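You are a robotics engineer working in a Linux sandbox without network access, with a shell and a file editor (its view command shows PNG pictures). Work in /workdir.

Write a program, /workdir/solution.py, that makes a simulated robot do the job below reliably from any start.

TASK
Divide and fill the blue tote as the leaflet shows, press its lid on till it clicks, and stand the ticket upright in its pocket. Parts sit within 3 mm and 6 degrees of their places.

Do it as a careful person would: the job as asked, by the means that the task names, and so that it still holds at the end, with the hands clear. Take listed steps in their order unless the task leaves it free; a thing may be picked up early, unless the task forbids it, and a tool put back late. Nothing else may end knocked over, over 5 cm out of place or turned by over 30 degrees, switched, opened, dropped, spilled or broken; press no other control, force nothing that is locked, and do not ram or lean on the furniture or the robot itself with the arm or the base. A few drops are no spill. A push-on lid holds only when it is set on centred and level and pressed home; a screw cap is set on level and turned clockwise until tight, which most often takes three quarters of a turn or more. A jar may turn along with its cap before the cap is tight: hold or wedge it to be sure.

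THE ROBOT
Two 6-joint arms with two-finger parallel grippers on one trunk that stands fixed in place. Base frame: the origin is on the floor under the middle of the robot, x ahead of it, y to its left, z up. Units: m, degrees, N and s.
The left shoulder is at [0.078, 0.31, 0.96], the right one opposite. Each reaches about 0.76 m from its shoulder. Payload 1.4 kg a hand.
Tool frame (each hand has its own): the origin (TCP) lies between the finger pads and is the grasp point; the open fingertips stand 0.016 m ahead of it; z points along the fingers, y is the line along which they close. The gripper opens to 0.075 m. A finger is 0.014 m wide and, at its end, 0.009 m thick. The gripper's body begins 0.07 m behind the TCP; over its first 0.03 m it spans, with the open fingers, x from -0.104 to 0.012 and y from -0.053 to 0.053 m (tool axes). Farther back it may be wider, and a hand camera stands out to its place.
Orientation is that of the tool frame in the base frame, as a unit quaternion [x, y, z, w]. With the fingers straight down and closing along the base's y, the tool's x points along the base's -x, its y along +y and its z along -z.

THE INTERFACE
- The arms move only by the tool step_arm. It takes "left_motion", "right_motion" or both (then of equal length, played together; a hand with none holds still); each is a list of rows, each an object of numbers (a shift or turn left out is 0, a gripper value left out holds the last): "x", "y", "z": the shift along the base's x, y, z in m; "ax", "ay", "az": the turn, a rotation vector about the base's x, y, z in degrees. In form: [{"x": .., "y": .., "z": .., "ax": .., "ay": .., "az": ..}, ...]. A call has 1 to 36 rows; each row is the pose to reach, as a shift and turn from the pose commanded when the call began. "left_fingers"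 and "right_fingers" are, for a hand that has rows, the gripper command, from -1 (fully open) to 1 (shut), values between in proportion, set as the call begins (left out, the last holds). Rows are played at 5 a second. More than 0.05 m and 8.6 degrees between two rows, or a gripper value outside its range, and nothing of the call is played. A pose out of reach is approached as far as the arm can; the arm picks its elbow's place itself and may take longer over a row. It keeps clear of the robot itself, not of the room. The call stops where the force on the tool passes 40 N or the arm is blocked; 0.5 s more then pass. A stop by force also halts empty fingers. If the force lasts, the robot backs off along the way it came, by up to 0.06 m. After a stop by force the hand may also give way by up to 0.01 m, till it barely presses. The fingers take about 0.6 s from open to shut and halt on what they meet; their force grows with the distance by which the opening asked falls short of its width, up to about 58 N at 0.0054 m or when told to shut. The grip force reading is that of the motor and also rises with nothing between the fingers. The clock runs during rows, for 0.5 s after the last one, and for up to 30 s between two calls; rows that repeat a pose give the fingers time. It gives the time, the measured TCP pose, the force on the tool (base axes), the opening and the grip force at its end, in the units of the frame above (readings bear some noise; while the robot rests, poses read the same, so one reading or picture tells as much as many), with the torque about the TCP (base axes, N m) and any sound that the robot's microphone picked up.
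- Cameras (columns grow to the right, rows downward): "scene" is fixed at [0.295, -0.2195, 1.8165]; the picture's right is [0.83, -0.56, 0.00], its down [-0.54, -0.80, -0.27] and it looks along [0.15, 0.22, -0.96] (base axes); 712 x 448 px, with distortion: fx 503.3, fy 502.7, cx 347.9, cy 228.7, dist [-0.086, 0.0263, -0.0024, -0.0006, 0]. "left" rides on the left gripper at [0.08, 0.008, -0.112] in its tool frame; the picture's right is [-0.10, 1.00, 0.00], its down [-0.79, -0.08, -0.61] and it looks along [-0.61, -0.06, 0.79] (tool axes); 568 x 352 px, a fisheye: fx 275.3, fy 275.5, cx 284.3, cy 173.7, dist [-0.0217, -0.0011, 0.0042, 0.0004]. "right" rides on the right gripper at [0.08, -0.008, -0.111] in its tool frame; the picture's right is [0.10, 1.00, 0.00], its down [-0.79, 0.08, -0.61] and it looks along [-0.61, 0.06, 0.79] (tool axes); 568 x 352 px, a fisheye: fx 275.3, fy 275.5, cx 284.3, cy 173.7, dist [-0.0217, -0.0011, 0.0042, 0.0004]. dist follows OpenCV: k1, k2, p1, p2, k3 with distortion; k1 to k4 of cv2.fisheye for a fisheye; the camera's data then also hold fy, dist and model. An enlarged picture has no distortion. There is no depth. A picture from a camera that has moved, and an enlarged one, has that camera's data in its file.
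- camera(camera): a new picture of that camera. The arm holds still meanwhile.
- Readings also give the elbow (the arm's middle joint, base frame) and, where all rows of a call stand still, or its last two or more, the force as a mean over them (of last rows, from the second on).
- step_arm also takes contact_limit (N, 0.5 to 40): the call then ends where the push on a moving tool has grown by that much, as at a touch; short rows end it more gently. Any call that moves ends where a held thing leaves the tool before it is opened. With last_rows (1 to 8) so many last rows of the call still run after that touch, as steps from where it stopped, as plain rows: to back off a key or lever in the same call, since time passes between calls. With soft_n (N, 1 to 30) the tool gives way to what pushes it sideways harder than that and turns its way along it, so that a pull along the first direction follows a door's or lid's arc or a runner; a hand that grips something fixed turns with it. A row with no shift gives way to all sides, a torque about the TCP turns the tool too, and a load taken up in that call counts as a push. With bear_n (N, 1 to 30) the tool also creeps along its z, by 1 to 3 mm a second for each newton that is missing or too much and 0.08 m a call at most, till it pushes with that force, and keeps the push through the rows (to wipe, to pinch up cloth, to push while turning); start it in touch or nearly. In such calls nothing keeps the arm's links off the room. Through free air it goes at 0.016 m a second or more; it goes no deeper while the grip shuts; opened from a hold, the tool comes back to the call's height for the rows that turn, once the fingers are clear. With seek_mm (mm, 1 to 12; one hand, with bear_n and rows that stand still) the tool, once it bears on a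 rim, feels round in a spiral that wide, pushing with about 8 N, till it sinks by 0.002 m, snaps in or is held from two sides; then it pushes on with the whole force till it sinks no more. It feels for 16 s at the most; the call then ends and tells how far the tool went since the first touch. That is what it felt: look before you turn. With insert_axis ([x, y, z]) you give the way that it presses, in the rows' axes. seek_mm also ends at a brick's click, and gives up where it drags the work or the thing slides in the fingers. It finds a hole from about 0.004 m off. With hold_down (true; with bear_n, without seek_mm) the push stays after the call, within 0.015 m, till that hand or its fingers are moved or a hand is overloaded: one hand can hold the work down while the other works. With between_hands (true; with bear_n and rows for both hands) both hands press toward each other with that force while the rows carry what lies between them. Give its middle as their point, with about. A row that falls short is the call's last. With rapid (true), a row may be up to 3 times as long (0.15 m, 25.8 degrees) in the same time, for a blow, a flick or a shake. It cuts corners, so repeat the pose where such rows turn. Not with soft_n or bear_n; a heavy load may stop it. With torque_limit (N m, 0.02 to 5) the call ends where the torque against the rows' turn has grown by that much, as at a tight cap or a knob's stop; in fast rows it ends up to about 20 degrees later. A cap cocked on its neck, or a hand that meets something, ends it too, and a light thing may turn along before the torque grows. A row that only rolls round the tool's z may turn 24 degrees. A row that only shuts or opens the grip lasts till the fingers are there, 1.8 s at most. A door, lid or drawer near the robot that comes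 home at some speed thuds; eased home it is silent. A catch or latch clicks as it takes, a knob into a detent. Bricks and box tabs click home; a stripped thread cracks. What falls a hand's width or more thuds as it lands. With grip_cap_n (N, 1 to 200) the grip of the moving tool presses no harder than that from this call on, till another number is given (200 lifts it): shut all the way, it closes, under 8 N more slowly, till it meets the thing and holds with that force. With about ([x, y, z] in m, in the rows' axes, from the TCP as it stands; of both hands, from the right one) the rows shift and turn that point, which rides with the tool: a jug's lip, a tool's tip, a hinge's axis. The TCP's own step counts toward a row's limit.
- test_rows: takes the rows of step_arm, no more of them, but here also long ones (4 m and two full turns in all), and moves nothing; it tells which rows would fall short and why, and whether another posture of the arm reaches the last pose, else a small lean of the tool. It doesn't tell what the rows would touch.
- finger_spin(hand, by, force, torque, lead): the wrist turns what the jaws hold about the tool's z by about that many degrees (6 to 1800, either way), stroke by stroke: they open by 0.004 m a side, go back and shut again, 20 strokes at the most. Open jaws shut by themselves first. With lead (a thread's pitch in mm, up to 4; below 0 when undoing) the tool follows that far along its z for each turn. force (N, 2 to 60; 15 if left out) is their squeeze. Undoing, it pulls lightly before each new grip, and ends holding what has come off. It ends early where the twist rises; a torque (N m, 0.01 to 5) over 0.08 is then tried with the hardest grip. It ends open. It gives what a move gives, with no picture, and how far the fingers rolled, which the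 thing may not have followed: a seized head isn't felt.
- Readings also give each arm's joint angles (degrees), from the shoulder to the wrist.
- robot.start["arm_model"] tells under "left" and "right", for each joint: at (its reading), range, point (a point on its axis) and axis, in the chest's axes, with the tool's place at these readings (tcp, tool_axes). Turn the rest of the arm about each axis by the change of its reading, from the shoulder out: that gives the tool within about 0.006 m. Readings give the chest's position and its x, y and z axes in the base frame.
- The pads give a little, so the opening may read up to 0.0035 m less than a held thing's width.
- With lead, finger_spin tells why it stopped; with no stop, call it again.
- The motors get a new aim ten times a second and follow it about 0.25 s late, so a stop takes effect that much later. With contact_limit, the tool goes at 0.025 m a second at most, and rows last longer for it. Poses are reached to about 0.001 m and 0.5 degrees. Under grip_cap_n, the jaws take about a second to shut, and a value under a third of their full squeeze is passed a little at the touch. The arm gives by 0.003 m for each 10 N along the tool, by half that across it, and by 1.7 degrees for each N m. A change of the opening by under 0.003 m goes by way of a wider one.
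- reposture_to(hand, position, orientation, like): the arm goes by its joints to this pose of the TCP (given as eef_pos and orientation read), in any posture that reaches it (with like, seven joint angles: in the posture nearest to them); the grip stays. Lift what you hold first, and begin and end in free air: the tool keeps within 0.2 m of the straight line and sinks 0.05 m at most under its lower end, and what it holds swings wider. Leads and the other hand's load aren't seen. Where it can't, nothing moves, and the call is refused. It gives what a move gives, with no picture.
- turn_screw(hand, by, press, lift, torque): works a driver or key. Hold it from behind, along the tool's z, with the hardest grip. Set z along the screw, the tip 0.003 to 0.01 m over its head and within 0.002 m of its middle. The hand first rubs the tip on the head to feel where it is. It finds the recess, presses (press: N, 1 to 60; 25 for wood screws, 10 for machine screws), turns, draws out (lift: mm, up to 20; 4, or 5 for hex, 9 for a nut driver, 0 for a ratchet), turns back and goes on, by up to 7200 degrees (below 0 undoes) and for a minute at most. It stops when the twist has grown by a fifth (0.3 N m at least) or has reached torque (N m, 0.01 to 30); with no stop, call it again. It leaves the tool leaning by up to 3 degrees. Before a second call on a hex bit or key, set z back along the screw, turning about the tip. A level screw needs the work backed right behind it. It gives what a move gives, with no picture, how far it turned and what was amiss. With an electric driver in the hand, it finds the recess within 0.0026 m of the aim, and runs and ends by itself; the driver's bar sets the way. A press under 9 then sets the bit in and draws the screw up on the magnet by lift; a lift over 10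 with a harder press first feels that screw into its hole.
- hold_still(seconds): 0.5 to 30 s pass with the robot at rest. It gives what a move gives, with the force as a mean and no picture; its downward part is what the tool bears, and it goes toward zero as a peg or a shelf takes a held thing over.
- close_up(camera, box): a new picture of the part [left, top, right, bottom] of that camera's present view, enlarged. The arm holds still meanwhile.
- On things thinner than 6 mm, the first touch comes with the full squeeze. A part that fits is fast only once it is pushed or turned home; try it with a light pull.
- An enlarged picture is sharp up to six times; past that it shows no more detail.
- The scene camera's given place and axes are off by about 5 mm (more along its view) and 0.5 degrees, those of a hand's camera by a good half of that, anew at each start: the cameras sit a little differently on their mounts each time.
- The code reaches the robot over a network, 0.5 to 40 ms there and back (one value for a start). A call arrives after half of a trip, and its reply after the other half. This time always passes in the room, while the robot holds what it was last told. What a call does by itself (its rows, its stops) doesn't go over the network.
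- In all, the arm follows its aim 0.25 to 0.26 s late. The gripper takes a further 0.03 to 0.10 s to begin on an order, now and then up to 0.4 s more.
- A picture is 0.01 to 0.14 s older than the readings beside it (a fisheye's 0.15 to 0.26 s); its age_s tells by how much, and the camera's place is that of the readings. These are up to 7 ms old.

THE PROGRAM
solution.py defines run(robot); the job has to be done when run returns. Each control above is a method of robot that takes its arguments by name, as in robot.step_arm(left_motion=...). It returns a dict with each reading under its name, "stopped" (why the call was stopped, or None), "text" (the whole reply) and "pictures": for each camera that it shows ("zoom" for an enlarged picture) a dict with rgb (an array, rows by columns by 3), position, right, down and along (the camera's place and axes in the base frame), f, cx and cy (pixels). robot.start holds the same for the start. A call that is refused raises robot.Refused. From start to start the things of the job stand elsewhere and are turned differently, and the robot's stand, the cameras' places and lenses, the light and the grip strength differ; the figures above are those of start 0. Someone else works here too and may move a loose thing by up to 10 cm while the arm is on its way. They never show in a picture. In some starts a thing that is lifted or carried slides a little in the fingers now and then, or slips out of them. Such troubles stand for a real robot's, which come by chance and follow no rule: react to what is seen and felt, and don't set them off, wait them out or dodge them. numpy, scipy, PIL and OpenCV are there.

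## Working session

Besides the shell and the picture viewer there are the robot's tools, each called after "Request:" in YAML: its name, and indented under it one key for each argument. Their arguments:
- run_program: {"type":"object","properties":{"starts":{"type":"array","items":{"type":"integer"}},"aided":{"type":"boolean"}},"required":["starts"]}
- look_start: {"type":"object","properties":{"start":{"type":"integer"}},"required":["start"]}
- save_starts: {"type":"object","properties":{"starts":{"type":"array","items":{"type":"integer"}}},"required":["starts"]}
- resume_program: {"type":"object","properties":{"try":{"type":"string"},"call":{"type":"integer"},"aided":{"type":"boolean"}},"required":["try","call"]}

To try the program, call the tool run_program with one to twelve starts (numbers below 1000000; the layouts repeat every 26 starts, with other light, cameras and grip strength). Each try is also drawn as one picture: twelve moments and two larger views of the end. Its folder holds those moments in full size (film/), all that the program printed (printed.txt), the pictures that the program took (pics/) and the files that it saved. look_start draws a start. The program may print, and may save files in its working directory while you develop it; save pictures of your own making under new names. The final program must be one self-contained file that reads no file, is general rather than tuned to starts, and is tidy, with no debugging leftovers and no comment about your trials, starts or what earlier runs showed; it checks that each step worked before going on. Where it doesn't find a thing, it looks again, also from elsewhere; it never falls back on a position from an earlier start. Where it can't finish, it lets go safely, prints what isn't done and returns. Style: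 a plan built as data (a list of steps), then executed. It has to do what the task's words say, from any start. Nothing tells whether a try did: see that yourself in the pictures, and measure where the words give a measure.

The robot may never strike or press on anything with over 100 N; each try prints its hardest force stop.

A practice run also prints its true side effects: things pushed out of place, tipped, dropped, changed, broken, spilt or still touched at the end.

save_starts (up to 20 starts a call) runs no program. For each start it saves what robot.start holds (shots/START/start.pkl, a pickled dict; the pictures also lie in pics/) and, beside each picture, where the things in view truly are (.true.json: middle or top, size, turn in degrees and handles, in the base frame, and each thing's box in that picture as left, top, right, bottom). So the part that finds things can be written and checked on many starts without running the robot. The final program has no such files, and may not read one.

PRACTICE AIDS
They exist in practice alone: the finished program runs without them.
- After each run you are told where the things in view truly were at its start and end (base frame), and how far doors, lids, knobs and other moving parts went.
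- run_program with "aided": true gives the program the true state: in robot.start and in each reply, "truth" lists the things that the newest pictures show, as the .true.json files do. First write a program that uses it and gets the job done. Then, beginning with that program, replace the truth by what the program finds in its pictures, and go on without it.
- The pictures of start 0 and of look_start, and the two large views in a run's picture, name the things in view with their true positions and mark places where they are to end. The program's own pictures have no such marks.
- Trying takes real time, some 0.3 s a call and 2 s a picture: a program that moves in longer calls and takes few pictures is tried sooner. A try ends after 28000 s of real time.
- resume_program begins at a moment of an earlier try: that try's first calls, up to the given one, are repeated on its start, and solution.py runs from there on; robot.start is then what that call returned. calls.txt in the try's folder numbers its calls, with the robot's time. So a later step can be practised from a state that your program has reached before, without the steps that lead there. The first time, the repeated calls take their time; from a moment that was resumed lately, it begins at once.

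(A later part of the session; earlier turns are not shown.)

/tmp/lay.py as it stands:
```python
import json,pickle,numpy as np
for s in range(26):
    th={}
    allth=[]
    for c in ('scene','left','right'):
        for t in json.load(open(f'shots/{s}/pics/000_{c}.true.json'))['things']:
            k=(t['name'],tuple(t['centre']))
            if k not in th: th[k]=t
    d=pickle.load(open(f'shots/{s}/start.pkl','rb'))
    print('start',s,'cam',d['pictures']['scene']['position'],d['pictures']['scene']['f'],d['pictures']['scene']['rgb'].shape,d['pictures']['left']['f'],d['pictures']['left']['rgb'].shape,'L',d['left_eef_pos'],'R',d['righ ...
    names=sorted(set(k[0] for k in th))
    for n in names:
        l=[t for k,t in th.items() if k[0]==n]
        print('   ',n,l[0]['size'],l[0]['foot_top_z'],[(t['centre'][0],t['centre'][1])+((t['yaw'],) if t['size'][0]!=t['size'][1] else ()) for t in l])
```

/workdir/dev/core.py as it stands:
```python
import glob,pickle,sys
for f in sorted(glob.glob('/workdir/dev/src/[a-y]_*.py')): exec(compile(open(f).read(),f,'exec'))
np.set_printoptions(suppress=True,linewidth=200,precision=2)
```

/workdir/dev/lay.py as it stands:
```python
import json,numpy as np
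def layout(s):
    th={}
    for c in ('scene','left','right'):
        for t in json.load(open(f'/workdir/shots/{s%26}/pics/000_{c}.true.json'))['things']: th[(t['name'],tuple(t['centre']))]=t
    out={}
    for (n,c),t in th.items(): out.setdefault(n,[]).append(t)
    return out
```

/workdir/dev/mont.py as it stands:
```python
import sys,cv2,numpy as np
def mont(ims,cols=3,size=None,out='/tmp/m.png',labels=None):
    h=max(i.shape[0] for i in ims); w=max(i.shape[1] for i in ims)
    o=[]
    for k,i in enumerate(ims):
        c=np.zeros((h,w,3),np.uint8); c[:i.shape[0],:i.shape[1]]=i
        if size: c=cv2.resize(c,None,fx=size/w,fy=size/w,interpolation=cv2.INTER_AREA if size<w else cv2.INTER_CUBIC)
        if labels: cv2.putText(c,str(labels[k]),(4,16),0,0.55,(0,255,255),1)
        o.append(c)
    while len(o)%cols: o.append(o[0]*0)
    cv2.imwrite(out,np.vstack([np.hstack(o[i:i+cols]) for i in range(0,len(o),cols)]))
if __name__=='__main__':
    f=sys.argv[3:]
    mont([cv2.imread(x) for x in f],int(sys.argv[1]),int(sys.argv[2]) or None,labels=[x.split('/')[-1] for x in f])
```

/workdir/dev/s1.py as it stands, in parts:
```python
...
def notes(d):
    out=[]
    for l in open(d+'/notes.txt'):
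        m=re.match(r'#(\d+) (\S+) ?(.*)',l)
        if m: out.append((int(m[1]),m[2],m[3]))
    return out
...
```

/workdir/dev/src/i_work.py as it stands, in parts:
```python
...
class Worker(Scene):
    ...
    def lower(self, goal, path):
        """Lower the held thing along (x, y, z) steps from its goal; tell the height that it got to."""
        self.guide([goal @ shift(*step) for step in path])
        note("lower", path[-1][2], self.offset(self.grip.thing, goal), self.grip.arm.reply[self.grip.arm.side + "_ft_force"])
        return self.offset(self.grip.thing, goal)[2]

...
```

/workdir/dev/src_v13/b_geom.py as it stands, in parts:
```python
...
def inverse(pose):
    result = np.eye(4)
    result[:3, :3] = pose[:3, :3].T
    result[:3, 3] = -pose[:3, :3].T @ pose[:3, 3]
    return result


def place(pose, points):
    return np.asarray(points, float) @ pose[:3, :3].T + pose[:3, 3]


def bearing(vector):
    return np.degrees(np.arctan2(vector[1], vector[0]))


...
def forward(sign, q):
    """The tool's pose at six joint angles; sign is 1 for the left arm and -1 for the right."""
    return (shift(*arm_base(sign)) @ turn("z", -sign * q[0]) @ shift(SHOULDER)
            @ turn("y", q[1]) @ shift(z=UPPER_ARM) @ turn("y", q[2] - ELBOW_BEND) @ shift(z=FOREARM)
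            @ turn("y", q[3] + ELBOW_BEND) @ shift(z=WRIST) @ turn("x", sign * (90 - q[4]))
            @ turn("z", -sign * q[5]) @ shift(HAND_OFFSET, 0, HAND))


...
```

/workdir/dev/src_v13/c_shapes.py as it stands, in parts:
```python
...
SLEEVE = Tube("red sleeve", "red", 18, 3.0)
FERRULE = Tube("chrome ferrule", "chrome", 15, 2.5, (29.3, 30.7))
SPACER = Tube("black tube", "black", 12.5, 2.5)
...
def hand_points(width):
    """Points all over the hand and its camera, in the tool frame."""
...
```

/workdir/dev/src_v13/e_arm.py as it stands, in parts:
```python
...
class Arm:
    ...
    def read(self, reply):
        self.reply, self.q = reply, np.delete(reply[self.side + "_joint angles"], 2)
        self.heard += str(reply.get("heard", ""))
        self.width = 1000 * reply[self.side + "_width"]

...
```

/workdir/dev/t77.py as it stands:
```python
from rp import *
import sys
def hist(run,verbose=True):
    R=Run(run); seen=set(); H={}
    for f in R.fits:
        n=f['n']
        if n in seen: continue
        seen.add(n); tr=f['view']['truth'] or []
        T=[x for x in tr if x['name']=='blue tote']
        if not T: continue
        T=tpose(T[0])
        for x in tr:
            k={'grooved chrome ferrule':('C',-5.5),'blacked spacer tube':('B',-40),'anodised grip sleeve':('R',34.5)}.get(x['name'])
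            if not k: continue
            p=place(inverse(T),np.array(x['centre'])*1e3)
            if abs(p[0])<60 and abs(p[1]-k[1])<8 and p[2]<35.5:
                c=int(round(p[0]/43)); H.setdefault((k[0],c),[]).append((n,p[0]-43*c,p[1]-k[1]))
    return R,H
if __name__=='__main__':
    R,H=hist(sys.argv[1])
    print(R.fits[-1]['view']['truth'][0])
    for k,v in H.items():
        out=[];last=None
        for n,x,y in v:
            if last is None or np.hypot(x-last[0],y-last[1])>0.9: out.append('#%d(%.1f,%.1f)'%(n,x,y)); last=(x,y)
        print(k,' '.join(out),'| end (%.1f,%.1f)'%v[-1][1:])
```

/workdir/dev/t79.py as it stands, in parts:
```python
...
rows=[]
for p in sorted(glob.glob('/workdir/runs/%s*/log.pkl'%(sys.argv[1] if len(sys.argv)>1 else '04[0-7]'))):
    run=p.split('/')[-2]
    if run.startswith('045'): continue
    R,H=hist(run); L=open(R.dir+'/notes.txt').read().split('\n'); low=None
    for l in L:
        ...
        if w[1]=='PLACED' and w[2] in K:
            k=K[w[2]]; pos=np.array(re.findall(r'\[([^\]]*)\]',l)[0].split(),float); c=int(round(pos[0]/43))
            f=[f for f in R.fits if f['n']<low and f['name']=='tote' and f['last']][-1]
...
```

```bash
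cd /workdir/dev; ls /workdir/runs | tail -50 | tr '\n' ' '; cat > t81.py <<'EOF'
from t77 import *
import re
K={'red':'R','chrome':'C','black':'B'}; SHP={'R':SLEEVE,'C':FERRULE,'B':SPACER}; Y={'R':34.5,'C':-5.5,'B':-40}
rows=[]
for p in sorted(glob.glob('/workdir/runs/%s*/log.pkl'%(sys.argv[1] if len(sys.argv)>1 else '04[0-7]'))):
    run=p.split('/')[-2]
    if run.startswith('045'): continue
    R,H=hist(run); L=open(R.dir+'/notes.txt').read().split('\n'); low=None
    for l in L:
        w=l.split()
        if len(w)<3: continue
        n=int(w[0][1:])
        if w[1]=='TAKE': side,tilt,n0=w[-3],int(w[-2]),n
        if w[1]=='lower': low=n; last=np.array(re.findall(r'\[([^\]]*)\]',l)[0].split(),float)
        if w[1]=='PLACED' and w[2] in K:
            k=K[w[2]]; pos=np.array(re.findall(r'\[([^\]]*)\]',l)[0].split(),float); c=int(round(pos[0]/43))
            f=[f for f in R.fits if f['n']<low and f['name']=='tote' and f['last']][-1]
            sg=1 if side=='left' else -1
            hand=lambda m: inverse(f['pose'])@forward(sg,q6(R.calls[m],side)+f['offset'])
            h0,h1=hand(low),hand(low+1); wd=R.calls[low+1][side+'_width']*1e3; w0=R.calls[low][side+'_width']*1e3
            v=np.array(H.get((k,c),[(0,0,0)])); b=v[v[:,0]>=n]
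            if not len(b): continue
            tip=place(h0,[0,0,12]); tip1=place(h1,[0,0,12])
            rows.append(dict(run=run,n=n,side=side[0],tilt=tilt,k=k,c=c,head=bearing(h0[:,0]),low=place(h0,hand_points(w0))[:,2].min(),jump=tip1-tip,true=b[0,1:],seen=pos[:2]-[43*c,Y[k]],w0=w0,wd=wd,h0=h0,h1=h1,last=last,tip=tip-[43*c,Y[k],0],F=R.calls[low][side+'_ft_force']))
pickle.dump(rows,open('/tmp/t81.pkl','wb'))
for k in 'CB':
  for c in (0,-1,1):
    for r in sorted([r for r in rows if r['k']==k and r['c']==c],key=lambda r:r['head']):
        if k=='C': print(k,c,r['run'].replace('start',''),r['side'],r['tilt'],'head %.0f low %.1f'%(r['head'],r['low']),'tip',np.round(r['tip'],1),'jump',np.round(r['jump'],1),'true',np.round(r['true'],1),'w %.1f %.1f'%(r['w0'],r['wd']))
EOF
python3 t81.py
```

```text
041_start203 041_start204 041_start205 041_start206 041_start9 042_start204 042_start206 042_start207 042_start208 042_start209 042_start210 042_start211 042_start212 043_start204 043_start206 043_start213 043_start214 043_start215 043_start216 043_start217 043_start218 043_start219 043_start220 044_start215 044_start218 044_start221 044_start222 044_start223 044_start224 044_start225 044_start226 045_start206 045_start215 045_start227 045_start228 046_start206 046_start215 046_start229 047_start230 047_start231 047_start232 047_start233 047_start234 047_start241 048_start235 048_start236 048_start237 048_start238 048_start239 048_start240 C 0 042_209 r 28 head -105 low 43.8 tip [-0.3  1.6 50.2] jump [ 0.1 -0.   0. ] true [0. 0.] w 29.1 37.7
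C 0 043_216 r 22 head -105 low 43.6 tip [-0.8  0.1 49.7] jump [-0.2  0.1  0.9] true [-2.2  0.1] w 29.2 37.9
C 0 041_203 r 28 head -105 low 45.4 tip [ 0.8  0.7 51.6] jump [-0.   2.4  1.4] true [-0.4  0.9] w 29.2 38.0
C 0 044_218 r 22 head -105 low 40.5 tip [-0.2  0.8 46.4] jump [1.9 3.  1. ] true [-1.4  0.4] w 28.9 38.1
C 0 044_223 r 22 head -105 low 42.0 tip [ 0.4  3.8 47.9] jump [ 0.9 -0.5  0.9] true [-1.4  0.4] w 29.0 37.9
C 0 043_219 r 22 head -105 low 44.3 tip [ 1.3  4.  50.3] jump [-1.4  0.8  0.5] true [-0.3  0.9] w 29.4 38.2
C 0 046_229 l 22 head -105 low 45.1 tip [ 2.3  4.4 51. ] jump [ 0.2  0.  -0.3] true [2.2 0.4] w 29.4 37.9
C 0 041_200 r 22 head -90 low 44.7 tip [ 0.4  1.1 50.6] jump [ 0.1  0.6 -0.7] true [-0.5  0.9] w 29.3 38.9
C 0 044_226 r 22 head -90 low 45.2 tip [ 0.5  5.4 51.2] jump [ 1.5  1.4 -1.7] true [-1.   1.7] w 29.7 38.4
C 0 047_234 r 22 head -90 low 46.2 tip [ 0.   2.7 52.2] jump [0. 0. 0.] true [-0.8  0.5] w 28.8 37.9
C 0 042_210 r 22 head -90 low 44.4 tip [ 0.1  4.3 50.4] jump [ 0.2  1.1 -0.1] true [0.2 1.4] w 29.7 38.7
C 0 046_229 r 28 head -90 low 46.6 tip [-0.7  5.2 52.9] jump [ 1.   0.7 -2.7] true [-1.2  1.6] w 29.2 38.5
C 0 042_208 r 22 head -90 low 45.0 tip [-1.   3.3 51. ] jump [-0.8  7.6  3.7] true [0.5 0.8] w 28.8 37.8
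C 0 042_212 l 22 head 60 low 45.0 tip [-2.1 -1.5 51. ] jump [0. 0. 0.] true [-0.9 -0.4] w 29.7 38.4
C 0 047_233 r 28 head 75 low 44.7 tip [-1.5 -4.3 51.1] jump [-1.1 -1.9  0.7] true [ 0.7 -1.9] w 29.4 38.1
C 0 042_207 r 28 head 75 low 44.0 tip [-1.6 -3.7 50.3] jump [ 0.9 -0.4  0. ] true [ 0.7 -1.9] w 28.9 37.9
C 0 040_25 r 28 head 75 low 45.7 tip [-0.5 -2.2 52.1] jump [-0.9 -1.5 -1. ] true [ 0.7 -1.9] w 29.0 38.2
C 0 044_221 r 22 head 90 low 44.2 tip [ 0.1 -4.2 50.1] jump [-0.  -2.2  0.4] true [ 0.5 -2.2] w 28.8 37.8
C 0 044_222 r 22 head 90 low 44.7 tip [-0.4 -3.1 50.7] jump [ 0.9 -3.  -0.1] true [ 1.4 -1.4] w 29.4 38.3
C 0 044_224 r 22 head 90 low 48.7 tip [-0.2 -4.9 54.4] jump [-0.   0.1 -7.3] true [ 1.1 -1.7] w 29.4 38.3
C 0 044_224 r 22 head 90 low 44.7 tip [ 0.7 -0.1 50.7] jump [-1.8 -0.8 -0.5] true [ 3.9 -2.3] w 29.5 38.6
C 0 046_215 r 22 head 90 low 45.4 tip [-0.  -3.4 51.3] jump [-0.3  0.  -0. ] true [-0.4 -1.4] w 28.6 37.6
C 0 047_241 r 22 head 90 low 45.4 tip [ 0.6 -5.5 51.7] jump [-0.5 -4.8 -6.5] true [ 0.6 -3.1] w 28.6 37.5
C 0 044_215 r 22 head 90 low 44.7 tip [-0.  -2.8 50.7] jump [0. 0. 0.] true [0. 0.] w 28.9 37.9
C 0 043_220 r 22 head 90 low 44.2 tip [-0.5 -3.  50.1] jump [0. 0. 0.] true [0.8 0.6] w 28.9 37.9
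C 0 040_20 r 22 head 90 low 45.8 tip [ 0.1 -3.8 51.6] jump [-0.1 -2.6  0.5] true [ 1.6 -2.5] w 28.6 38.0
C 0 043_215 r 22 head 90 low 44.8 tip [-0.7 -3.5 50.8] jump [-0.  -0.1 -1.6] true [-0.7 -2.7] w 28.7 37.8
C 0 044_225 r 22 head 90 low 46.0 tip [ 0.7 -5.1 52. ] jump [-0.8  0.4 -0.8] true [ 0.5 -2.2] w 29.0 37.9
C 0 041_201 r 22 head 90 low 45.1 tip [ 1.2 -4.7 51.1] jump [-0.8  0.   0. ] true [ 0.1 -1.4] w 29.1 38.0
C 0 041_202 r 22 head 90 low 44.5 tip [ 0.5 -3.2 50.4] jump [-2.  -2.2  0.4] true [-0.3 -1.4] w 29.0 38.1
C 0 043_214 r 22 head 90 low 45.7 tip [ 1.2 -4.8 51.7] jump [-0.9  0.1  0. ] true [ 0.3 -2.2] w 28.5 37.7
C 0 042_211 l 22 head 120 low 45.2 tip [ 1.7 -2.1 51.2] jump [-1.2 -0.9 -2.3] true [-0.8 -0.6] w 29.6 38.5
C 0 047_232 l 22 head 120 low 44.5 tip [ 1.3 -1.4 50.5] jump [0.1 0.3 0. ] true [-0.7 -1.2] w 29.5 38.0
C 0 043_217 l 22 head 120 low 45.4 tip [ 1.7 -1.8 51.4] jump [-0.1 -0.  -1.1] true [0. 0.] w 29.4 38.6
C 0 040_22 l 28 head 120 low 44.6 tip [ 0.7 -1.7 51.1] jump [-0.  -0.5 -0.1] true [0. 0.] w 29.1 38.1
C 0 043_204 l 28 head 120 low 45.6 tip [ 2.7 -2.5 52.1] jump [-0.3 -0.8 -0.7] true [ 0.6 -1.9] w 29.4 38.2
C 0 043_213 l 22 head 120 low 45.7 tip [ 0.9 -1.6 51.7] jump [-0.3 -0.  -1.1] true [ 1.3 -0.5] w 29.1 37.8
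C 0 040_21 l 22 head 120 low 45.4 tip [ 2.7 -2.  51.4] jump [-0.2  0.4 -0.7] true [ 0.4 -0.9] w 29.3 37.9
C 0 047_230 l 28 head 120 low 43.8 tip [-0.2 -1.2 50.1] jump [0. 0. 0.] true [1.  0.3] w 29.4 38.1
C 0 041_9 l 22 head 120 low 44.6 tip [ 1.6 -3.4 50.5] jump [-0.3 -0.  -1.1] true [-1.6 -1.5] w 29.3 38.7
C 0 043_206 l 22 head 120 low 45.1 tip [ 1.6 -1.1 51.1] jump [ 0.9 -0.3  0.1] true [ 0.3 -1. ] w 29.5 38.2
C 0 041_204 l 28 head 120 low 46.1 tip [ 0.4  0.1 52.6] jump [-0.5  0.4 -2.1] true [-0.3  1. ] w 29.0 38.4
C 0 047_231 l 22 head 120 low 45.7 tip [ 0.9 -1.6 51.7] jump [ 0.3 -0.5 -0.3] true [0. 0.] w 29.2 38.3
C 0 040_24 l 22 head 120 low 45.3 tip [ 1.2 -0.8 51.3] jump [ 0.2  0.  -0.3] true [1.  0.3] w 29.0 38.3
C 0 046_206 l 22 head 120 low 44.7 tip [ 1.8 -1.2 50.7] jump [-0.1  0.6 -0.5] true [1.  0.3] w 29.5 38.3
C 0 041_203 l 22 head 120 low 45.8 tip [-2.1  1.1 51.9] jump [2.4 0.1 0.7] true [-2.6  1.1] w 28.9 38.1
C 0 040_9 l 22 head 120 low 44.9 tip [ 0.6 -0.7 50.8] jump [-0.  -0.4 -0. ] true [-0.9 -0.3] w 29.5 38.5
C 0 041_205 l 22 head 120 low 43.7 tip [ 1.5  1.  49.8] jump [ 0.6 -0.3 -0.3] true [0.7 1.2] w 29.2 38.1
C -1 041_9 r 34 head -90 low 44.2 tip [ 1.5  3.9 50.9] jump [1.7 1.6 0.9] true [1.  1.5] w 29.0 37.8
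C -1 043_213 r 28 head -90 low 46.3 tip [-0.3  5.2 52.6] jump [ 0.2  0.8 -1.8] true [-0.4  1.5] w 28.9 38.1
C -1 047_232 r 34 head -90 low 45.6 tip [-1.   5.  52.2] jump [0. 0. 0.] true [-1.6 -0.3] w 29.4 38.2
C -1 040_22 r 40 head -90 low 44.7 tip [-0.3  3.6 51.6] jump [0.7 0.6 0.5] true [1.6 0.5] w 28.9 37.6
C -1 047_234 r 46 head -90 low 46.8 tip [-0.4  3.  53.9] jump [-0.3  1.2  0.2] true [-0.6  0.9] w 29.3 38.5
C -1 042_210 r 22 head -90 low 46.3 tip [ 0.2  3.2 52.1] jump [2.8 0.3 0.4] true [-0.8 -0.2] w 29.0 37.8
C -1 041_200 r 22 head -90 low 45.5 tip [ 0.6  0.4 51.6] jump [-0.9  0.1 -0. ] true [0.1 0.6] w 29.5 38.4
C -1 047_230 r 34 head -90 low 44.0 tip [ 0.1  5.3 50.7] jump [ 0.9  2.2 -0.3] true [0.9 0.7] w 29.4 38.4
C -1 046_229 r 28 head -90 low 46.3 tip [-0.8  4.3 52.7] jump [ 0.  -0.1 -1.4] true [-0.2  1.7] w 29.0 37.7
C -1 043_216 r 22 head -90 low 46.9 tip [-1.   2.5 53. ] jump [ 0.   1.  -0.6] true [-1.2  1.9] w 28.4 37.6
C -1 040_9 r 34 head -90 low 45.8 tip [-0.5  2.5 52.5] jump [ 2.6  0.4 -0.1] true [0.6 0.2] w 29.2 38.0
C -1 041_203 r 28 head -90 low 44.1 tip [ 0.8  0.9 50.6] jump [ 0.9  1.  -0. ] true [-0.5  0. ] w 28.5 37.8
C -1 047_234 r 22 head -90 low 46.5 tip [-0.9  6.7 52.5] jump [ 0.1  0.  -3.7] true [-1.4  1.4] w 28.9 38.0
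C -1 044_226 r 22 head -90 low 45.5 tip [ 0.9  3.6 51.6] jump [-0.3  0.  -0. ] true [-0.   1.3] w 29.1 37.7
C -1 044_223 r 22 head -90 low 45.3 tip [ 0.5  4.4 51.3] jump [ 0.8  0.  -1.2] true [-0.9  0.8] w 28.8 37.9
C -1 042_208 r 22 head -90 low 43.3 tip [-0.7  3.3 49.4] jump [2.4 0.4 0. ] true [-0.8 -2.1] w 28.8 37.9
C -1 041_205 l 22 head -90 low 45.6 tip [ 0.   1.5 51.7] jump [2.5 0.1 0.6] true [-0.2 -1.2] w 29.6 38.4
C -1 044_218 r 22 head -90 low 44.8 tip [ 0.   4.2 50.8] jump [-0.8  0.8 -3.2] true [-0.9  0.8] w 29.1 38.1
C -1 040_21 r 28 head -90 low 42.5 tip [ 0.3  0.4 48.9] jump [1.2 0.8 1.1] true [-0.3 -1.6] w 28.6 37.7
C -1 043_204 r 34 head -90 low 46.1 tip [ 0.9  4.4 52.9] jump [2.6 1.  1.5] true [-0.   0.4] w 29.4 38.4
C -1 042_211 r 22 head -90 low 46.3 tip [ 0.9  4.4 52.3] jump [-0.2  2.5 -1. ] true [0.8 0.2] w 29.1 38.5
C -1 042_209 r 28 head -90 low 43.4 tip [-1.5  3.3 49.7] jump [-0.1  1.6  0.1] true [-1.6 -0.3] w 28.9 38.0
C -1 043_219 r 22 head -90 low 44.5 tip [ 0.3  2.1 50.5] jump [ 0.8 -1.5 -0.7] true [-0.9 -2.1] w 29.0 37.9
C -1 040_24 l 22 head 90 low 45.1 tip [ 0.5  0.2 51.2] jump [-0.6 -1.3 -0.4] true [-0.4 -1. ] w 29.0 38.1
C -1 043_214 r 22 head 90 low 45.8 tip [ 1.2 -3.6 51.8] jump [-2.2 -4.1 -2.1] true [ 0.3 -1.8] w 28.8 37.8
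C -1 041_202 r 22 head 90 low 45.5 tip [-0.3 -4.8 51.3] jump [ 3.7 -1.4  0.6] true [ 1.4 -2. ] w 29.0 37.8
C -1 044_224 r 22 head 90 low 45.9 tip [-0.1 -5.3 51.7] jump [-0.9 -3.7  0.3] true [ 0.8 -1.2] w 29.3 38.3
C -1 040_25 r 28 head 90 low 46.1 tip [-0.1 -1.5 52.5] jump [ 2.2 -2.4  0.1] true [ 0.3 -0.3] w 28.8 37.7
C -1 043_220 r 22 head 90 low 44.5 tip [ 0.2 -2.9 50.5] jump [ 1.8 -1.2  0.6] true [ 1.1 -1.2] w 29.1 38.6
C -1 040_20 r 22 head 90 low 44.7 tip [-0.3 -3.  50.6] jump [ 0.2 -0.9  0.2] true [ 0.8 -0.4] w 28.7 37.8
C -1 042_207 r 34 head 90 low 45.8 tip [ 0.6 -4.2 52.5] jump [-1.6 -2.2  0.8] true [ 0.9 -0.7] w 29.4 38.7
C -1 047_231 l 22 head 90 low 46.2 tip [-1.3 -3.4 52.2] jump [ 3.8 -0.7  1.9] true [-0.7  0.7] w 29.7 38.4
C -1 044_221 r 22 head 90 low 44.5 tip [ 0.6 -4.3 50.4] jump [-0.2  0.3 -0.6] true [-1.  -0.4] w 28.9 37.7
C -1 043_206 l 22 head 90 low 44.5 tip [ 0.2 -0.9 50.5] jump [-0.4 -0.6 -2.1] true [-1.4 -1.3] w 28.9 37.7
C -1 042_212 r 34 head 90 low 46.4 tip [ 0.3 -2.5 53.1] jump [ 0.1  0.3 -1. ] true [-0.5 -0.7] w 28.6 37.6
C -1 047_241 r 22 head 90 low 43.9 tip [ 0.7 -3.5 49.9] jump [-1.4 -2.6 -0.4] true [ 0.6 -2.5] w 29.5 38.5
C -1 046_206 l 22 head 90 low 44.3 tip [-0.1 -0.5 50.2] jump [-0.6 -0.  -1.4] true [-1.4 -0.5] w 28.9 38.1
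C -1 043_215 r 22 head 90 low 46.4 tip [-0.2 -4.7 52.4] jump [-0.8 -1.1 -0.5] true [-0.8 -2.2] w 29.4 38.6
C -1 046_215 r 22 head 90 low 45.1 tip [-0.2 -5.2 50.9] jump [-0.3 -1.9 -0.6] true [-0.4 -1.5] w 29.2 38.3
C -1 044_222 r 22 head 90 low 45.1 tip [-0.1 -4.7 51. ] jump [ 2.9  0.9 -0.9] true [-0.1 -0.7] w 29.2 38.1
C -1 041_201 r 22 head 90 low 45.5 tip [ 0.3 -3.7 51.4] jump [ 0.1 -0.  -0. ] true [-0.1 -1.6] w 28.8 37.7
C -1 043_217 l 22 head 90 low 45.4 tip [ 0.4 -1.  51.4] jump [-0.2  0.3 -0.3] true [0.3 0.2] w 29.5 38.8
C -1 047_233 r 34 head 90 low 45.8 tip [ 0.5 -4.5 52.7] jump [ 0.1 -0.4 -0.2] true [ 0.  -1.8] w 28.7 37.9
C -1 044_215 r 22 head 90 low 44.7 tip [ 0.1 -4.5 50.6] jump [ 0.5  0.9 -1.5] true [ 0.5 -0.3] w 29.4 38.4
C -1 044_225 r 22 head 90 low 44.9 tip [ 0.  -0.9 50.9] jump [-0.7 -1.  -0.9] true [ 0.2 -1.9] w 29.6 38.3
C 1 040_9 l 22 head -120 low 46.1 tip [ 0.9  0.8 52.1] jump [0. 0. 0.] true [ 1.  -1.8] w 28.7 37.8
C 1 041_9 l 22 head -120 low 45.1 tip [ 2.7  2.4 51.1] jump [-0.6  0.  -0.4] true [ 1.  -0.9] w 29.3 38.5
C 1 040_9 l 22 head -119 low 46.2 tip [ 3.3  3.2 52.3] jump [ 0.2 -0.  -2.2] true [ 3.8 -0.8] w 29.6 38.8
C 1 043_206 r 52 head -91 low 46.7 tip [ 1.7  1.5 54.1] jump [-1.5  3.9  2.5] true [-0.8  1. ] w 28.8 37.7
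C 1 040_24 r 40 head -91 low 43.6 tip [ 0.4  3.7 50.7] jump [2.9 6.2 3.5] true [-0.6  0.7] w 29.8 38.5
C 1 047_230 r 46 head -90 low 42.7 tip [ 1.   3.1 49.9] jump [-1.2  1.   1.4] true [ 0.  -0.4] w 28.6 37.5
C 1 044_226 r 22 head -90 low 46.1 tip [ 1.4  4.9 52. ] jump [1.  4.3 0.8] true [-1.4  1.3] w 29.3 38.5
C 1 043_216 r 28 head -90 low 45.9 tip [ 0.2  4.5 52.3] jump [ 0.9 -0.4 -1. ] true [-1.2  1.4] w 29.8 38.5
C 1 046_206 r 40 head -90 low 46.8 tip [ 0.7  4.1 53.7] jump [-2.9  0.7  1.4] true [-2.   1.7] w 29.5 38.3
C 1 044_218 r 40 head -90 low 42.8 tip [-0.1  1.2 49.7] jump [-0.1 -0.3 -1. ] true [ 0.  -1.3] w 28.9 38.4
C 1 042_208 r 22 head -90 low 45.5 tip [-0.7  3.5 51.4] jump [-0.9  0.1 -1.4] true [-0.3  0.4] w 29.1 37.9
C 1 042_211 r 22 head -90 low 45.7 tip [ 0.5  3.3 51.7] jump [-0.5  3.7  0.1] true [-1.2  2. ] w 29.6 38.4
C 1 046_229 r 28 head -90 low 43.1 tip [-0.   2.9 49.5] jump [-1.5  2.8  0.5] true [-1.  -0.2] w 29.3 38.5
C 1 047_234 r 22 head -90 low 46.6 tip [-0.3  3.7 52.4] jump [0.8 2.2 0.4] true [-1.1  0.2] w 29.0 38.0
C 1 043_215 l 34 head -90 low 45.5 tip [ 0.9  2.9 52.2] jump [ 0.3 -0.6 -1. ] true [-0.8 -1.1] w 29.0 38.1
C 1 047_241 l 40 head -90 low 44.3 tip [ 0.7  5.9 51.2] jump [-0.9  0.  -0.8] true [ 0.  -0.6] w 29.2 38.2
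C 1 043_204 r 46 head -90 low 46.8 tip [ 0.9  3.  53.9] jump [-0.4  0.1  0.1] true [ 1.  -0.2] w 28.6 37.7
C 1 043_213 r 34 head -90 low 44.6 tip [-0.4  3.5 51.3] jump [-0.7  1.8  0.4] true [-0.5  0.3] w 29.0 38.2
C 1 040_22 r 52 head -90 low 46.9 tip [ 0.5  0.9 54.1] jump [0.8 3.7 0.1] true [-0.   1.1] w 28.7 37.8
C 1 042_210 r 22 head -90 low 45.7 tip [-0.2  4.4 51.7] jump [-2.6  0.1  0.3] true [0.3 1. ] w 29.2 38.1
C 1 046_215 l 40 head -90 low 44.4 tip [ 0.2  5.1 51.3] jump [ 0.   1.1 -0.3] true [-0.5 -1.2] w 29.4 38.6
C 1 044_223 r 22 head -90 low 44.1 tip [-0.   2.8 50.1] jump [-0.6 -0.5  0.7] true [-0.8 -1.8] w 29.6 38.3
C 1 041_205 l 34 head -90 low 44.8 tip [ 0.2  4.3 51.6] jump [-3.8  0.8  0.2] true [ 1.6 -0.5] w 29.2 38.2
C 1 044_215 l 34 head -90 low 44.6 tip [ 0.1  3.7 51.3] jump [ 0.9  0.4 -0.5] true [ 0.8 -0.1] w 29.0 38.0
C 1 043_217 r 40 head -90 low 45.1 tip [ 0.   4.5 52.2] jump [ 0.4 -0.4 -0.7] true [0.4 1. ] w 29.2 38.0
C 1 041_204 r 46 head -90 low 45.2 tip [ 0.   1.4 52.5] jump [0.6 0.4 0.7] true [0.4 1.8] w 28.7 37.7
C 1 047_231 l 34 head -89 low 44.9 tip [ 1.7  2.  51.9] jump [-3.6  0.5  1. ] true [ 0.9 -1.7] w 29.2 38.2
C 1 041_200 r 52 head -60 low 45.0 tip [ 0.6  0.9 52.3] jump [-0.9  0.2  0. ] true [-0.5  0.3] w 28.5 37.6
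C 1 042_212 r 28 head 90 low 46.2 tip [ 0.8 -4.1 52.8] jump [-0.7 -3.  -0.2] true [ 0.4 -1.5] w 29.3 38.7
C 1 047_233 r 22 head 90 low 45.9 tip [-1.3 -4.  51.9] jump [ 0.3 -1.  -0.2] true [ 0.1 -1.4] w 29.0 37.8
C 1 044_224 r 22 head 90 low 44.7 tip [ 0.5 -2.6 50.7] jump [-1.3 -4.8  1.1] true [ 2.2 -1.7] w 29.6 38.5
C 1 044_222 r 34 head 90 low 45.5 tip [ 0.2 -2.9 52.3] jump [ 0.3  0.3 -0.7] true [ 0.8 -1.4] w 29.4 38.7
C 1 040_25 r 22 head 90 low 45.2 tip [ 1.2 -2.9 51.2] jump [0. 0. 0.] true [ 0.4 -1.5] w 29.0 38.1
C 1 041_201 r 22 head 90 low 44.5 tip [ 0.5 -3.4 50.5] jump [ 0.3 -0.4  0.1] true [ 0.3 -1.3] w 28.8 37.8
C 1 044_225 r 22 head 90 low 44.9 tip [-0.7 -4.8 50.8] jump [-0.   0.2 -0.4] true [ 0.3 -0.2] w 29.3 38.4
C 1 043_220 r 22 head 90 low 44.2 tip [ 0.7 -3.5 50.1] jump [-3.   0.3 -0. ] true [ 1.4 -0.6] w 28.5 37.7
C 1 040_20 r 22 head 90 low 45.5 tip [ 0.6 -3.6 51.4] jump [ 0.3 -1.  -1.7] true [ 0.8 -2.1] w 28.7 38.0
C 1 041_202 r 22 head 90 low 45.8 tip [ 0.5 -3.3 51.8] jump [-0.6 -0.5  0.1] true [ 2.2 -1.7] w 29.0 37.7
C 1 042_207 r 22 head 90 low 43.7 tip [-0.1  0.3 49.7] jump [-1.9 -0.3  0.5] true [-0.6 -0.2] w 29.0 37.8
C 1 043_214 l 22 head 90 low 45.1 tip [ 0.8 -4.6 51. ] jump [ 0.  -0.6  0. ] true [ 0.  -0.4] w 29.4 38.6
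C 1 047_232 l 22 head 120 low 45.2 tip [ 3.3 -3.7 51.1] jump [-1.  -0.9 -3.3] true [-0.3 -0.2] w 29.1 37.8
C 1 041_203 l 22 head 120 low 44.7 tip [ 1.4 -1.2 50.7] jump [ 0.   0.  -2.3] true [2.3 0.8] w 29.4 38.6
C 1 043_219 l 22 head 120 low 45.2 tip [ 0.2 -0.4 51.2] jump [ 0.3 -0.7  0.1] true [-0.6  0.5] w 29.4 38.1
C 1 044_221 r 22 head 120 low 45.0 tip [ 3.1 -3.7 51. ] jump [ 0.7 -1.3 -1.4] true [ 0.2 -1.6] w 29.3 38.4
C 1 040_21 l 22 head 120 low 44.7 tip [ 1.1 -0.1 50.7] jump [-0.  -0.5 -0. ] true [ 0.1 -0.6] w 29.4 38.5
C 1 042_209 l 22 head 120 low 44.1 tip [ 0.9 -1.  50.1] jump [ 0.9 -0.6 -0.9] true [-1.2 -0.8] w 29.3 38.5
```

```bash
cd /workdir/dev; cat t80.py; cat devtail.py; cat xa.py; cat build.sh; python3 - <<'EOF'
import pickle,numpy as np
rows=pickle.load(open('/tmp/t81.pkl','rb'))
for k in 'RCB':
    A=np.array([(r['last'][2],r['true'][0],r['true'][1],r['seen'][0]-r['true'][0],r['seen'][1]-r['true'][1]) for r in rows if r['k']==k])
    for a,b in ((-9,0),(0,2),(2,4),(4,6),(6,20)):
        m=(A[:,0]>=a)&(A[:,0]<b)
        if m.sum(): print(k,a,b,m.sum(),'rms',np.sqrt((A[m,1:3]**2).mean(0)).round(2),'vision err',A[m,3:].mean(0).round(2),A[m,3:].std(0).round(2))
for k in 'RCB':
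  for c in (-1,0,1):
    J=np.array([r['jump'][0]*(-c or 1) for r in rows if r['k']==k and r['c']==c and abs(abs(r['head'])-90)<20])
    if len(J): print(k,c,len(J),(J>2).sum(),(J<-2).sum())
EOF
```

```text
from dv import *
def tab(shape,goal,obs):
    print(shape.name,goal[:2,3]); hs=range(-180,180,15); print('      '+' '.join('%5d'%h for h in hs))
    for h in holds(shape):
        t=round(180-tilt_of(h.pose))
        if t not in (22,34,46): continue
        row=[]
        for a in hs:
            P=place(shift(z=h.fall)@goal@turn('z',a)@h.pose,hand_points(h.width+3))
            firm=clearance(P,[o for o in obs if o[0] not in (FERRULE,SPACER)]); loose=clearance(P,[o for o in obs if o[0] in (FERRULE,SPACER)])
            row.append('  -- ' if min(firm,loose)<0.8 else '%2.0f/%-2.0f'%(min(firm,9),min(loose,9)))
        print('%2d f%d '%(t,h.fall),' '.join(row))
base=[(TOTE,np.eye(4))]+[(s,g) for s in (LONG,SHORT,SLEEVE) for g in PLACES[s]]
tab(FERRULE,PLACES[FERRULE][2],base+[(FERRULE,g) for g in PLACES[FERRULE][:2]])
tab(FERRULE,PLACES[FERRULE][0],base+[(FERRULE,g) for g in PLACES[FERRULE][1:]])
tab(SPACER,PLACES[SPACER][2],base+[(FERRULE,g) for g in PLACES[FERRULE]]+[(SPACER,g) for g in PLACES[SPACER][:2]])


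# ---------------------------------------------------------------- development only
import pickle, time, traceback
np.set_printoptions(suppress=True, linewidth=200, precision=1)
SHAPES = {s.name: s for s in (TOTE, CLOSED, LID, RACK, LONG, SHORT, TICKET) + TUBES}
class Proxy:
    def __init__(self, robot): self.robot, self.start, self.Refused, self.n, self.last, self.calls = robot, robot.start, robot.Refused, 0, robot.start, []
    def __getattr__(self, name):
        def call(**k):
            r = getattr(self.robot, name)(**k); self.n += 1
            if name != 'close_up':
                self.last = r; self.calls.append((self.n, {a: b for a, b in r.items() if a not in ('pictures', 'truth')}))
                tail = r['text'].split('\n')[0]
                if 'commanded pose now' in r['text'] and not r['stopped'] or r.get('heard') and 'snap' not in str(r['heard']):
                    print('  #%d' % self.n, r['stopped'], [l[:150] for l in r['text'].split('\n') if any(w in l for w in ('click', 'thud', 'heard', 'sound', 'short'))])
            else: self.truth = r.get('truth')
            return r
        return call
FITS = []
NOTES = open('notes.txt', 'w')
def note(*a):
    print('#%d' % PROXY.n, *a, file=NOTES, flush=True)
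    if a[0] in LOUD: print('#%d' % PROXY.n, *a)
LOUD = ('LID', 'PRESS', 'TROUBLE')
_init, _fit = View.__init__, View.fit
def init(self, picture, arm, hands):
    _init(self, picture, arm, hands); self.n = PROXY.n; self.truth = PROXY.truth
    self.rec = dict(n=self.n, side=arm.side, q=arm.q, f=self.focal, c=self.centre, hands=[(h.width, h.pose) for h in hands], truth=self.truth, offset=arm.offset, mount=arm.mount)
def fit(self, group, guess, spread, others=()):
    m = _fit(self, group, guess, spread, others)
    FITS.append(dict(view=self.rec, offset=self.arm.offset, mount=self.arm.mount, group=[(s.name, p) for s, p in group], guess=guess, spread=spread, others=[(s.name, p) for s, p in others], pose=m.pose, score=m.score, points=m.points, info=m.information, last=self.n == PROXY.n))
    return m
View.__init__, View.fit = init, fit
def save(w, extra=None):
    ix = lambda b: None if b is None else b.side if isinstance(b, Arm) else w.things.index(b)
    pickle.dump(dict(arms=[{k: v for k, v in a.__dict__.items() if k not in ('robot', 'reply', 'lens')} for a in w.arms], lens=[{k: v for k, v in a.lens.items() if k != 'rgb'} for a in w.arms],
                     things=[(t.name, t.local, ix(t.base)) for t in w.things], extra=extra, n=PROXY.n), open('state%03d.pkl' % PROXY.n, 'wb'))
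def restore(cls, robot, path):
    d = pickle.load(open(path, 'rb')); w = cls.__new__(cls); w.arms = []
    for a, lens in zip(d['arms'], d['lens']):
        arm = Arm.__new__(Arm); arm.__dict__.update(a); arm.robot, arm.lens, arm.reply = robot, lens, robot.start; w.arms.append(arm)
    w.left, w.right = w.arms; w.things = []
    for n, local, _ in d['things']: t = Thing(SHAPES[n], local); w.things.append(t)
    for t, (_, _, b) in zip(w.things, d['things']): t.base = None if b is None else getattr(w, b) if isinstance(b, str) else w.things[b]
    w.tote, w.lid, w.rack = [[t for t in w.things if t.shape is s][0] for s in (TOTE, LID, RACK)]; PROXY.n = d['n']
    return w, d['extra']
job = run
def run(robot):
    global PROXY
    PROXY = Proxy(robot); t0 = time.time()
    try: main(PROXY)
    except Exception: traceback.print_exc(limit=-3, file=__import__('sys').stdout)
    finally: pickle.dump((FITS, PROXY.calls), open('log.pkl', 'wb')); print('calls', PROXY.n, 'time', PROXY.last['time'])
LOUD=('FOUND','RELAY','DROP','FEW')
def main(robot): job(robot)
cd /workdir; if [ -z "$1" ]; then cat dev/src/[a-y]_*.py > solution.py; else cat dev/src/[a-y]_*.py dev/devtail.py dev/$1 > solution.py; fi; python3 -c "import ast;ast.parse(open('solution.py').read())"; wc -l solution.py
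R 0 2 3 rms [1.45 1.07] vision err [0.53 0.85] [0.88 0.12]
R 2 4 8 rms [0.82 1.01] vision err [-0.09  0.49] [0.71 0.77]
R 4 6 43 rms [0.79 1.49] vision err [-0.13  0.27] [0.67 0.83]
R 6 20 84 rms [1.19 1.29] vision err [-0.38  0.34] [1.01 0.71]
C -9 0 1 rms [0.98 1.78] vision err [-0.68  0.08] [0. 0.]
C 0 2 4 rms [0.89 1.31] vision err [-0.18 -0.17] [0.28 0.91]
C 2 4 9 rms [0.89 1.03] vision err [0.06 0.23] [0.51 1.17]
C 4 6 31 rms [1.25 1.11] vision err [-0.02  0.05] [0.44 0.93]
C 6 20 94 rms [0.98 1.31] vision err [-0.04  0.26] [0.42 1.  ]
B -9 0 6 rms [1.1  1.11] vision err [0.15 0.02] [0.16 0.85]
B 0 2 1 rms [0.71 0.07] vision err [-0.11 -0.87] [0. 0.]
B 2 4 14 rms [1.04 1.17] vision err [-0.01 -0.11] [0.47 0.93]
B 4 6 50 rms [1.18 1.12] vision err [0.02 0.08] [0.5  0.82]
B 6 20 66 rms [0.9  1.04] vision err [-0.02 -0.22] [0.51 1.02]
R 0 27 0 0
C -1 45 9 1
C 0 30 0 0
C 1 36 5 1
B -1 26 8 0
B 0 35 0 0
B 1 13 3 0
```

```bash
cd /workdir/dev; cat dv.py | head -60; cat p10.py | head -40
```

```text
from core import *
from mont import mont
from lay import layout
MOUNT={'left':twist([79.9,7.7,-111.5,-28.43,-31.34,91.76]),'right':twist([80.2,-7.9,-111.5,-30.58,-27.72,81.10])}
def q6(r,h): q=r[h+'_joint angles']; return np.array([q[0],q[1],q[3],q[4],q[5],q[6]])
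class FakeArm:
    def __init__(s,r,h): s.sign=1 if h=='left' else -1; s.q=q6(r,h); s.width=r[h+'_width']*1e3; s.mount=MOUNT[h]; s.offset=np.zeros(6)
    def eye_at(s,q): return forward(s.sign,q+s.offset)@s.mount
    @property
    def pose(s): return forward(s.sign,s.q+s.offset)
def oldviews(run):
    log=pickle.load(open(f'/workdir/runs/{run}/log.pkl','rb')); V={}
    for i,(n,k,r) in enumerate(log):
        if 'left_eef_pos' in r: last=r
        if n=='close_up' and k['camera']!='scene':
            a=FakeArm(last,k['camera']); V[i]=View(r['pictures']['zoom'],a,[a]); V[i].raw=r['pictures']['zoom']['rgb']; V[i].truth=r.get('truth')
    names=sorted(int(f.split('/')[-1][:3]) for f in glob.glob(f'/workdir/runs/{run}/pics/*zoom.png'))
    return dict(zip(names,V.values()))
def overlay(v,items,k=1,mask=True,others=()):
    im=np.ascontiguousarray(getattr(v,'raw',v.rgb).astype(np.uint8)[...,::-1])
    if mask: im[cv2.morphologyEx(v.free,cv2.MORPH_GRADIENT,np.ones((2,2),np.uint8))>0]=(255,0,255)
    im=cv2.resize(im,None,fx=k,fy=k,interpolation=cv2.INTER_CUBIC)
    for j,(g,T) in enumerate(items):
        for u in v.contour(g,T,others)[0]: cv2.circle(im,tuple(np.round(((u+.5)*k-.5)*8).astype(int)),6,[(0,255,0),(0,255,255),(0,0,255)][j%3],-1,cv2.LINE_AA,3)
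    return im
def one(s): return [(s,np.eye(4))]
def tpose(t):
    T=standing(t['centre'][0]*1e3,t['centre'][1]*1e3,t['foot_top_z'][0]*1e3,t['yaw'])
    return T@shift(y=5.5) if t['name']=='blue tote' else T
def show(T): return np.r_[T[:3,3],untwist(turn('z',-bearing(T[:,0]))@T)[3:5],bearing(T[:,0])]
def ortho(v,T,axis,val,ra,rb,s=8,gamma=0.7,grid=5):
    import v0
    return v0.ortho(dict(rgb=v.raw,f=v.focal,cx=v.centre[0],cy=v.centre[1]),(lambda M:(M.__setitem__((slice(0,3),3),M[:3,3]/1e3),M)[1])(inverse(v.eye)@T),axis,val,ra,rb,s,gamma,grid)
class RecArm:
    def __init__(s,side,mount): s.side=side; s.sign=1 if side=='left' else -1; s.mount=s.nominal_mount=mount; s.offset=np.zeros(6)
    def eye_at(s,q): return forward(s.sign,q+s.offset)@s.mount
    @property
    def pose(s): return forward(s.sign,s.q+s.offset)
def recviews(run):
    log=pickle.load(open(f'/workdir/runs/{run}/log.pkl','rb')); A={}; V=[]
    for r in log:
        a=A.setdefault(r['side'],RecArm(r['side'],r['mount'])); a.q=r['q']; a.width=r['width']; p=dict(r['pic']); p['rgb']=cv2.imdecode(p['rgb'],1)
        v=View(p,a,[a]); v.raw=p['rgb']; v.tag=r['tag']; v.rec=r; V.append(v)
    return A,V
from p1 import *
s=int(sys.argv[1]); w=world(s); arm=w.left; rack=w.rack
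others = [(other.shape, other.pose) for other in w.things if other.base is None and other is not rack]
parts = [part for part in w.things if part.shape is SHORT]
for way,angle in ((28,14),(36,20),(42,10),(42,24)):
  for sense in -1,1:
    pose=w.rack_home @ shift(y=-way) @ turn("z", sense * angle); row=[]
    for base in 0,180:
      for yaw in range(-25,26,10):
        T=standing(*w.berth[:3,3],arm.radial(w.berth[:,3])+base+yaw)
        g=[max((best_grip([arm], Thing(SHORT, pose @ levelled(part.local, 0)), T @ goal, others[1:] + [(RACK, pose)] + [(LONG, T @ goal) for goal in PLACES[LONG]], res) for part in parts for goal in PLACES[SHORT]),key=lambda g:g.cost) for res in (0,8)]
        row.append('/'.join('-' if v.cost==np.inf else '%d'%min(9,v.cost) for v in g))
    print(way,sense*angle,round(clearance(place(pose, RACK.top_edge()[0]), others)),' '.join(row))
```

```bash
cd /workdir/dev; cat core.py | head; cat p1.py | head -40
```

```text
import glob,pickle,sys
for f in sorted(glob.glob('/workdir/dev/src/[a-y]_*.py')): exec(compile(open(f).read(),f,'exec'))
np.set_printoptions(suppress=True,linewidth=200,precision=2)
from rp import *
import core, sys
def note(*a): pass
core.note=note
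class A(Arm):
    def __init__(s,side): s.side=side; s.sign=1 if side=='left' else -1; s.offset=np.zeros(6); s.mount=MOUNT[side]
def world(s):
    L=layout(s); w=Packer.__new__(Packer); w.left,w.right=w.arms=A('left'),A('right')
    T=tpose(L['blue tote'][0]); T[2,3]=743; w.tote=Thing(TOTE,T); w.lid=Thing(LID,levelled(tpose(L['tote lid'][0]),TABLE)); w.berth=T
    lo=[np.array(t['centre'])*1e3 for t in L['long divider']]; sh=np.mean([np.array(t['centre'])*1e3 for t in L['short divider']],0)
    c=min(lo,key=lambda p:np.linalg.norm(p-sh)); w.rack=Thing(RACK,standing(c[0],c[1],746,bearing(sh-c)-90)); w.rack_home=w.rack.pose
    w.things=[w.tote,w.lid,w.rack]+[Thing(a,w.rack.pose@shift(y=y),w.rack) for a,y in RACKED]
    for a in TUBES: w.things+=[Thing(a,levelled(tpose(t),TABLE)) for t in L.get(NM[a.name],[])]
    return w
if __name__=='__main__':
  for s in range(26):
    w=world(s); arm=w.left; out=[]
    def cost(pose,part): return min(h.cost+effort(arm,pose@part.local@h.pose,h.opening,[]) for h in holds(part.shape))
    P=[p for p in w.things if p.base is w.rack]; P.sort(key=lambda p:p.local[1,3])
    print(s,np.round([cost(w.rack.pose,p) for p in P],1),end=' ')
    if max(cost(w.rack.pose,p) for p in P[1:])>3:
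        print([(way,sense*angle,round(max(cost(pose,p) for p in P[2:]),1),round(clearance(place(pose,RACK.top_edge()[0]),w.others(w.rack)))) for way,angle in DRAWS for sense in (-1,1) for pose in [w.rack_home@shift(y=-way)@turn('z',sense*angle)]],end='')
    print()
```

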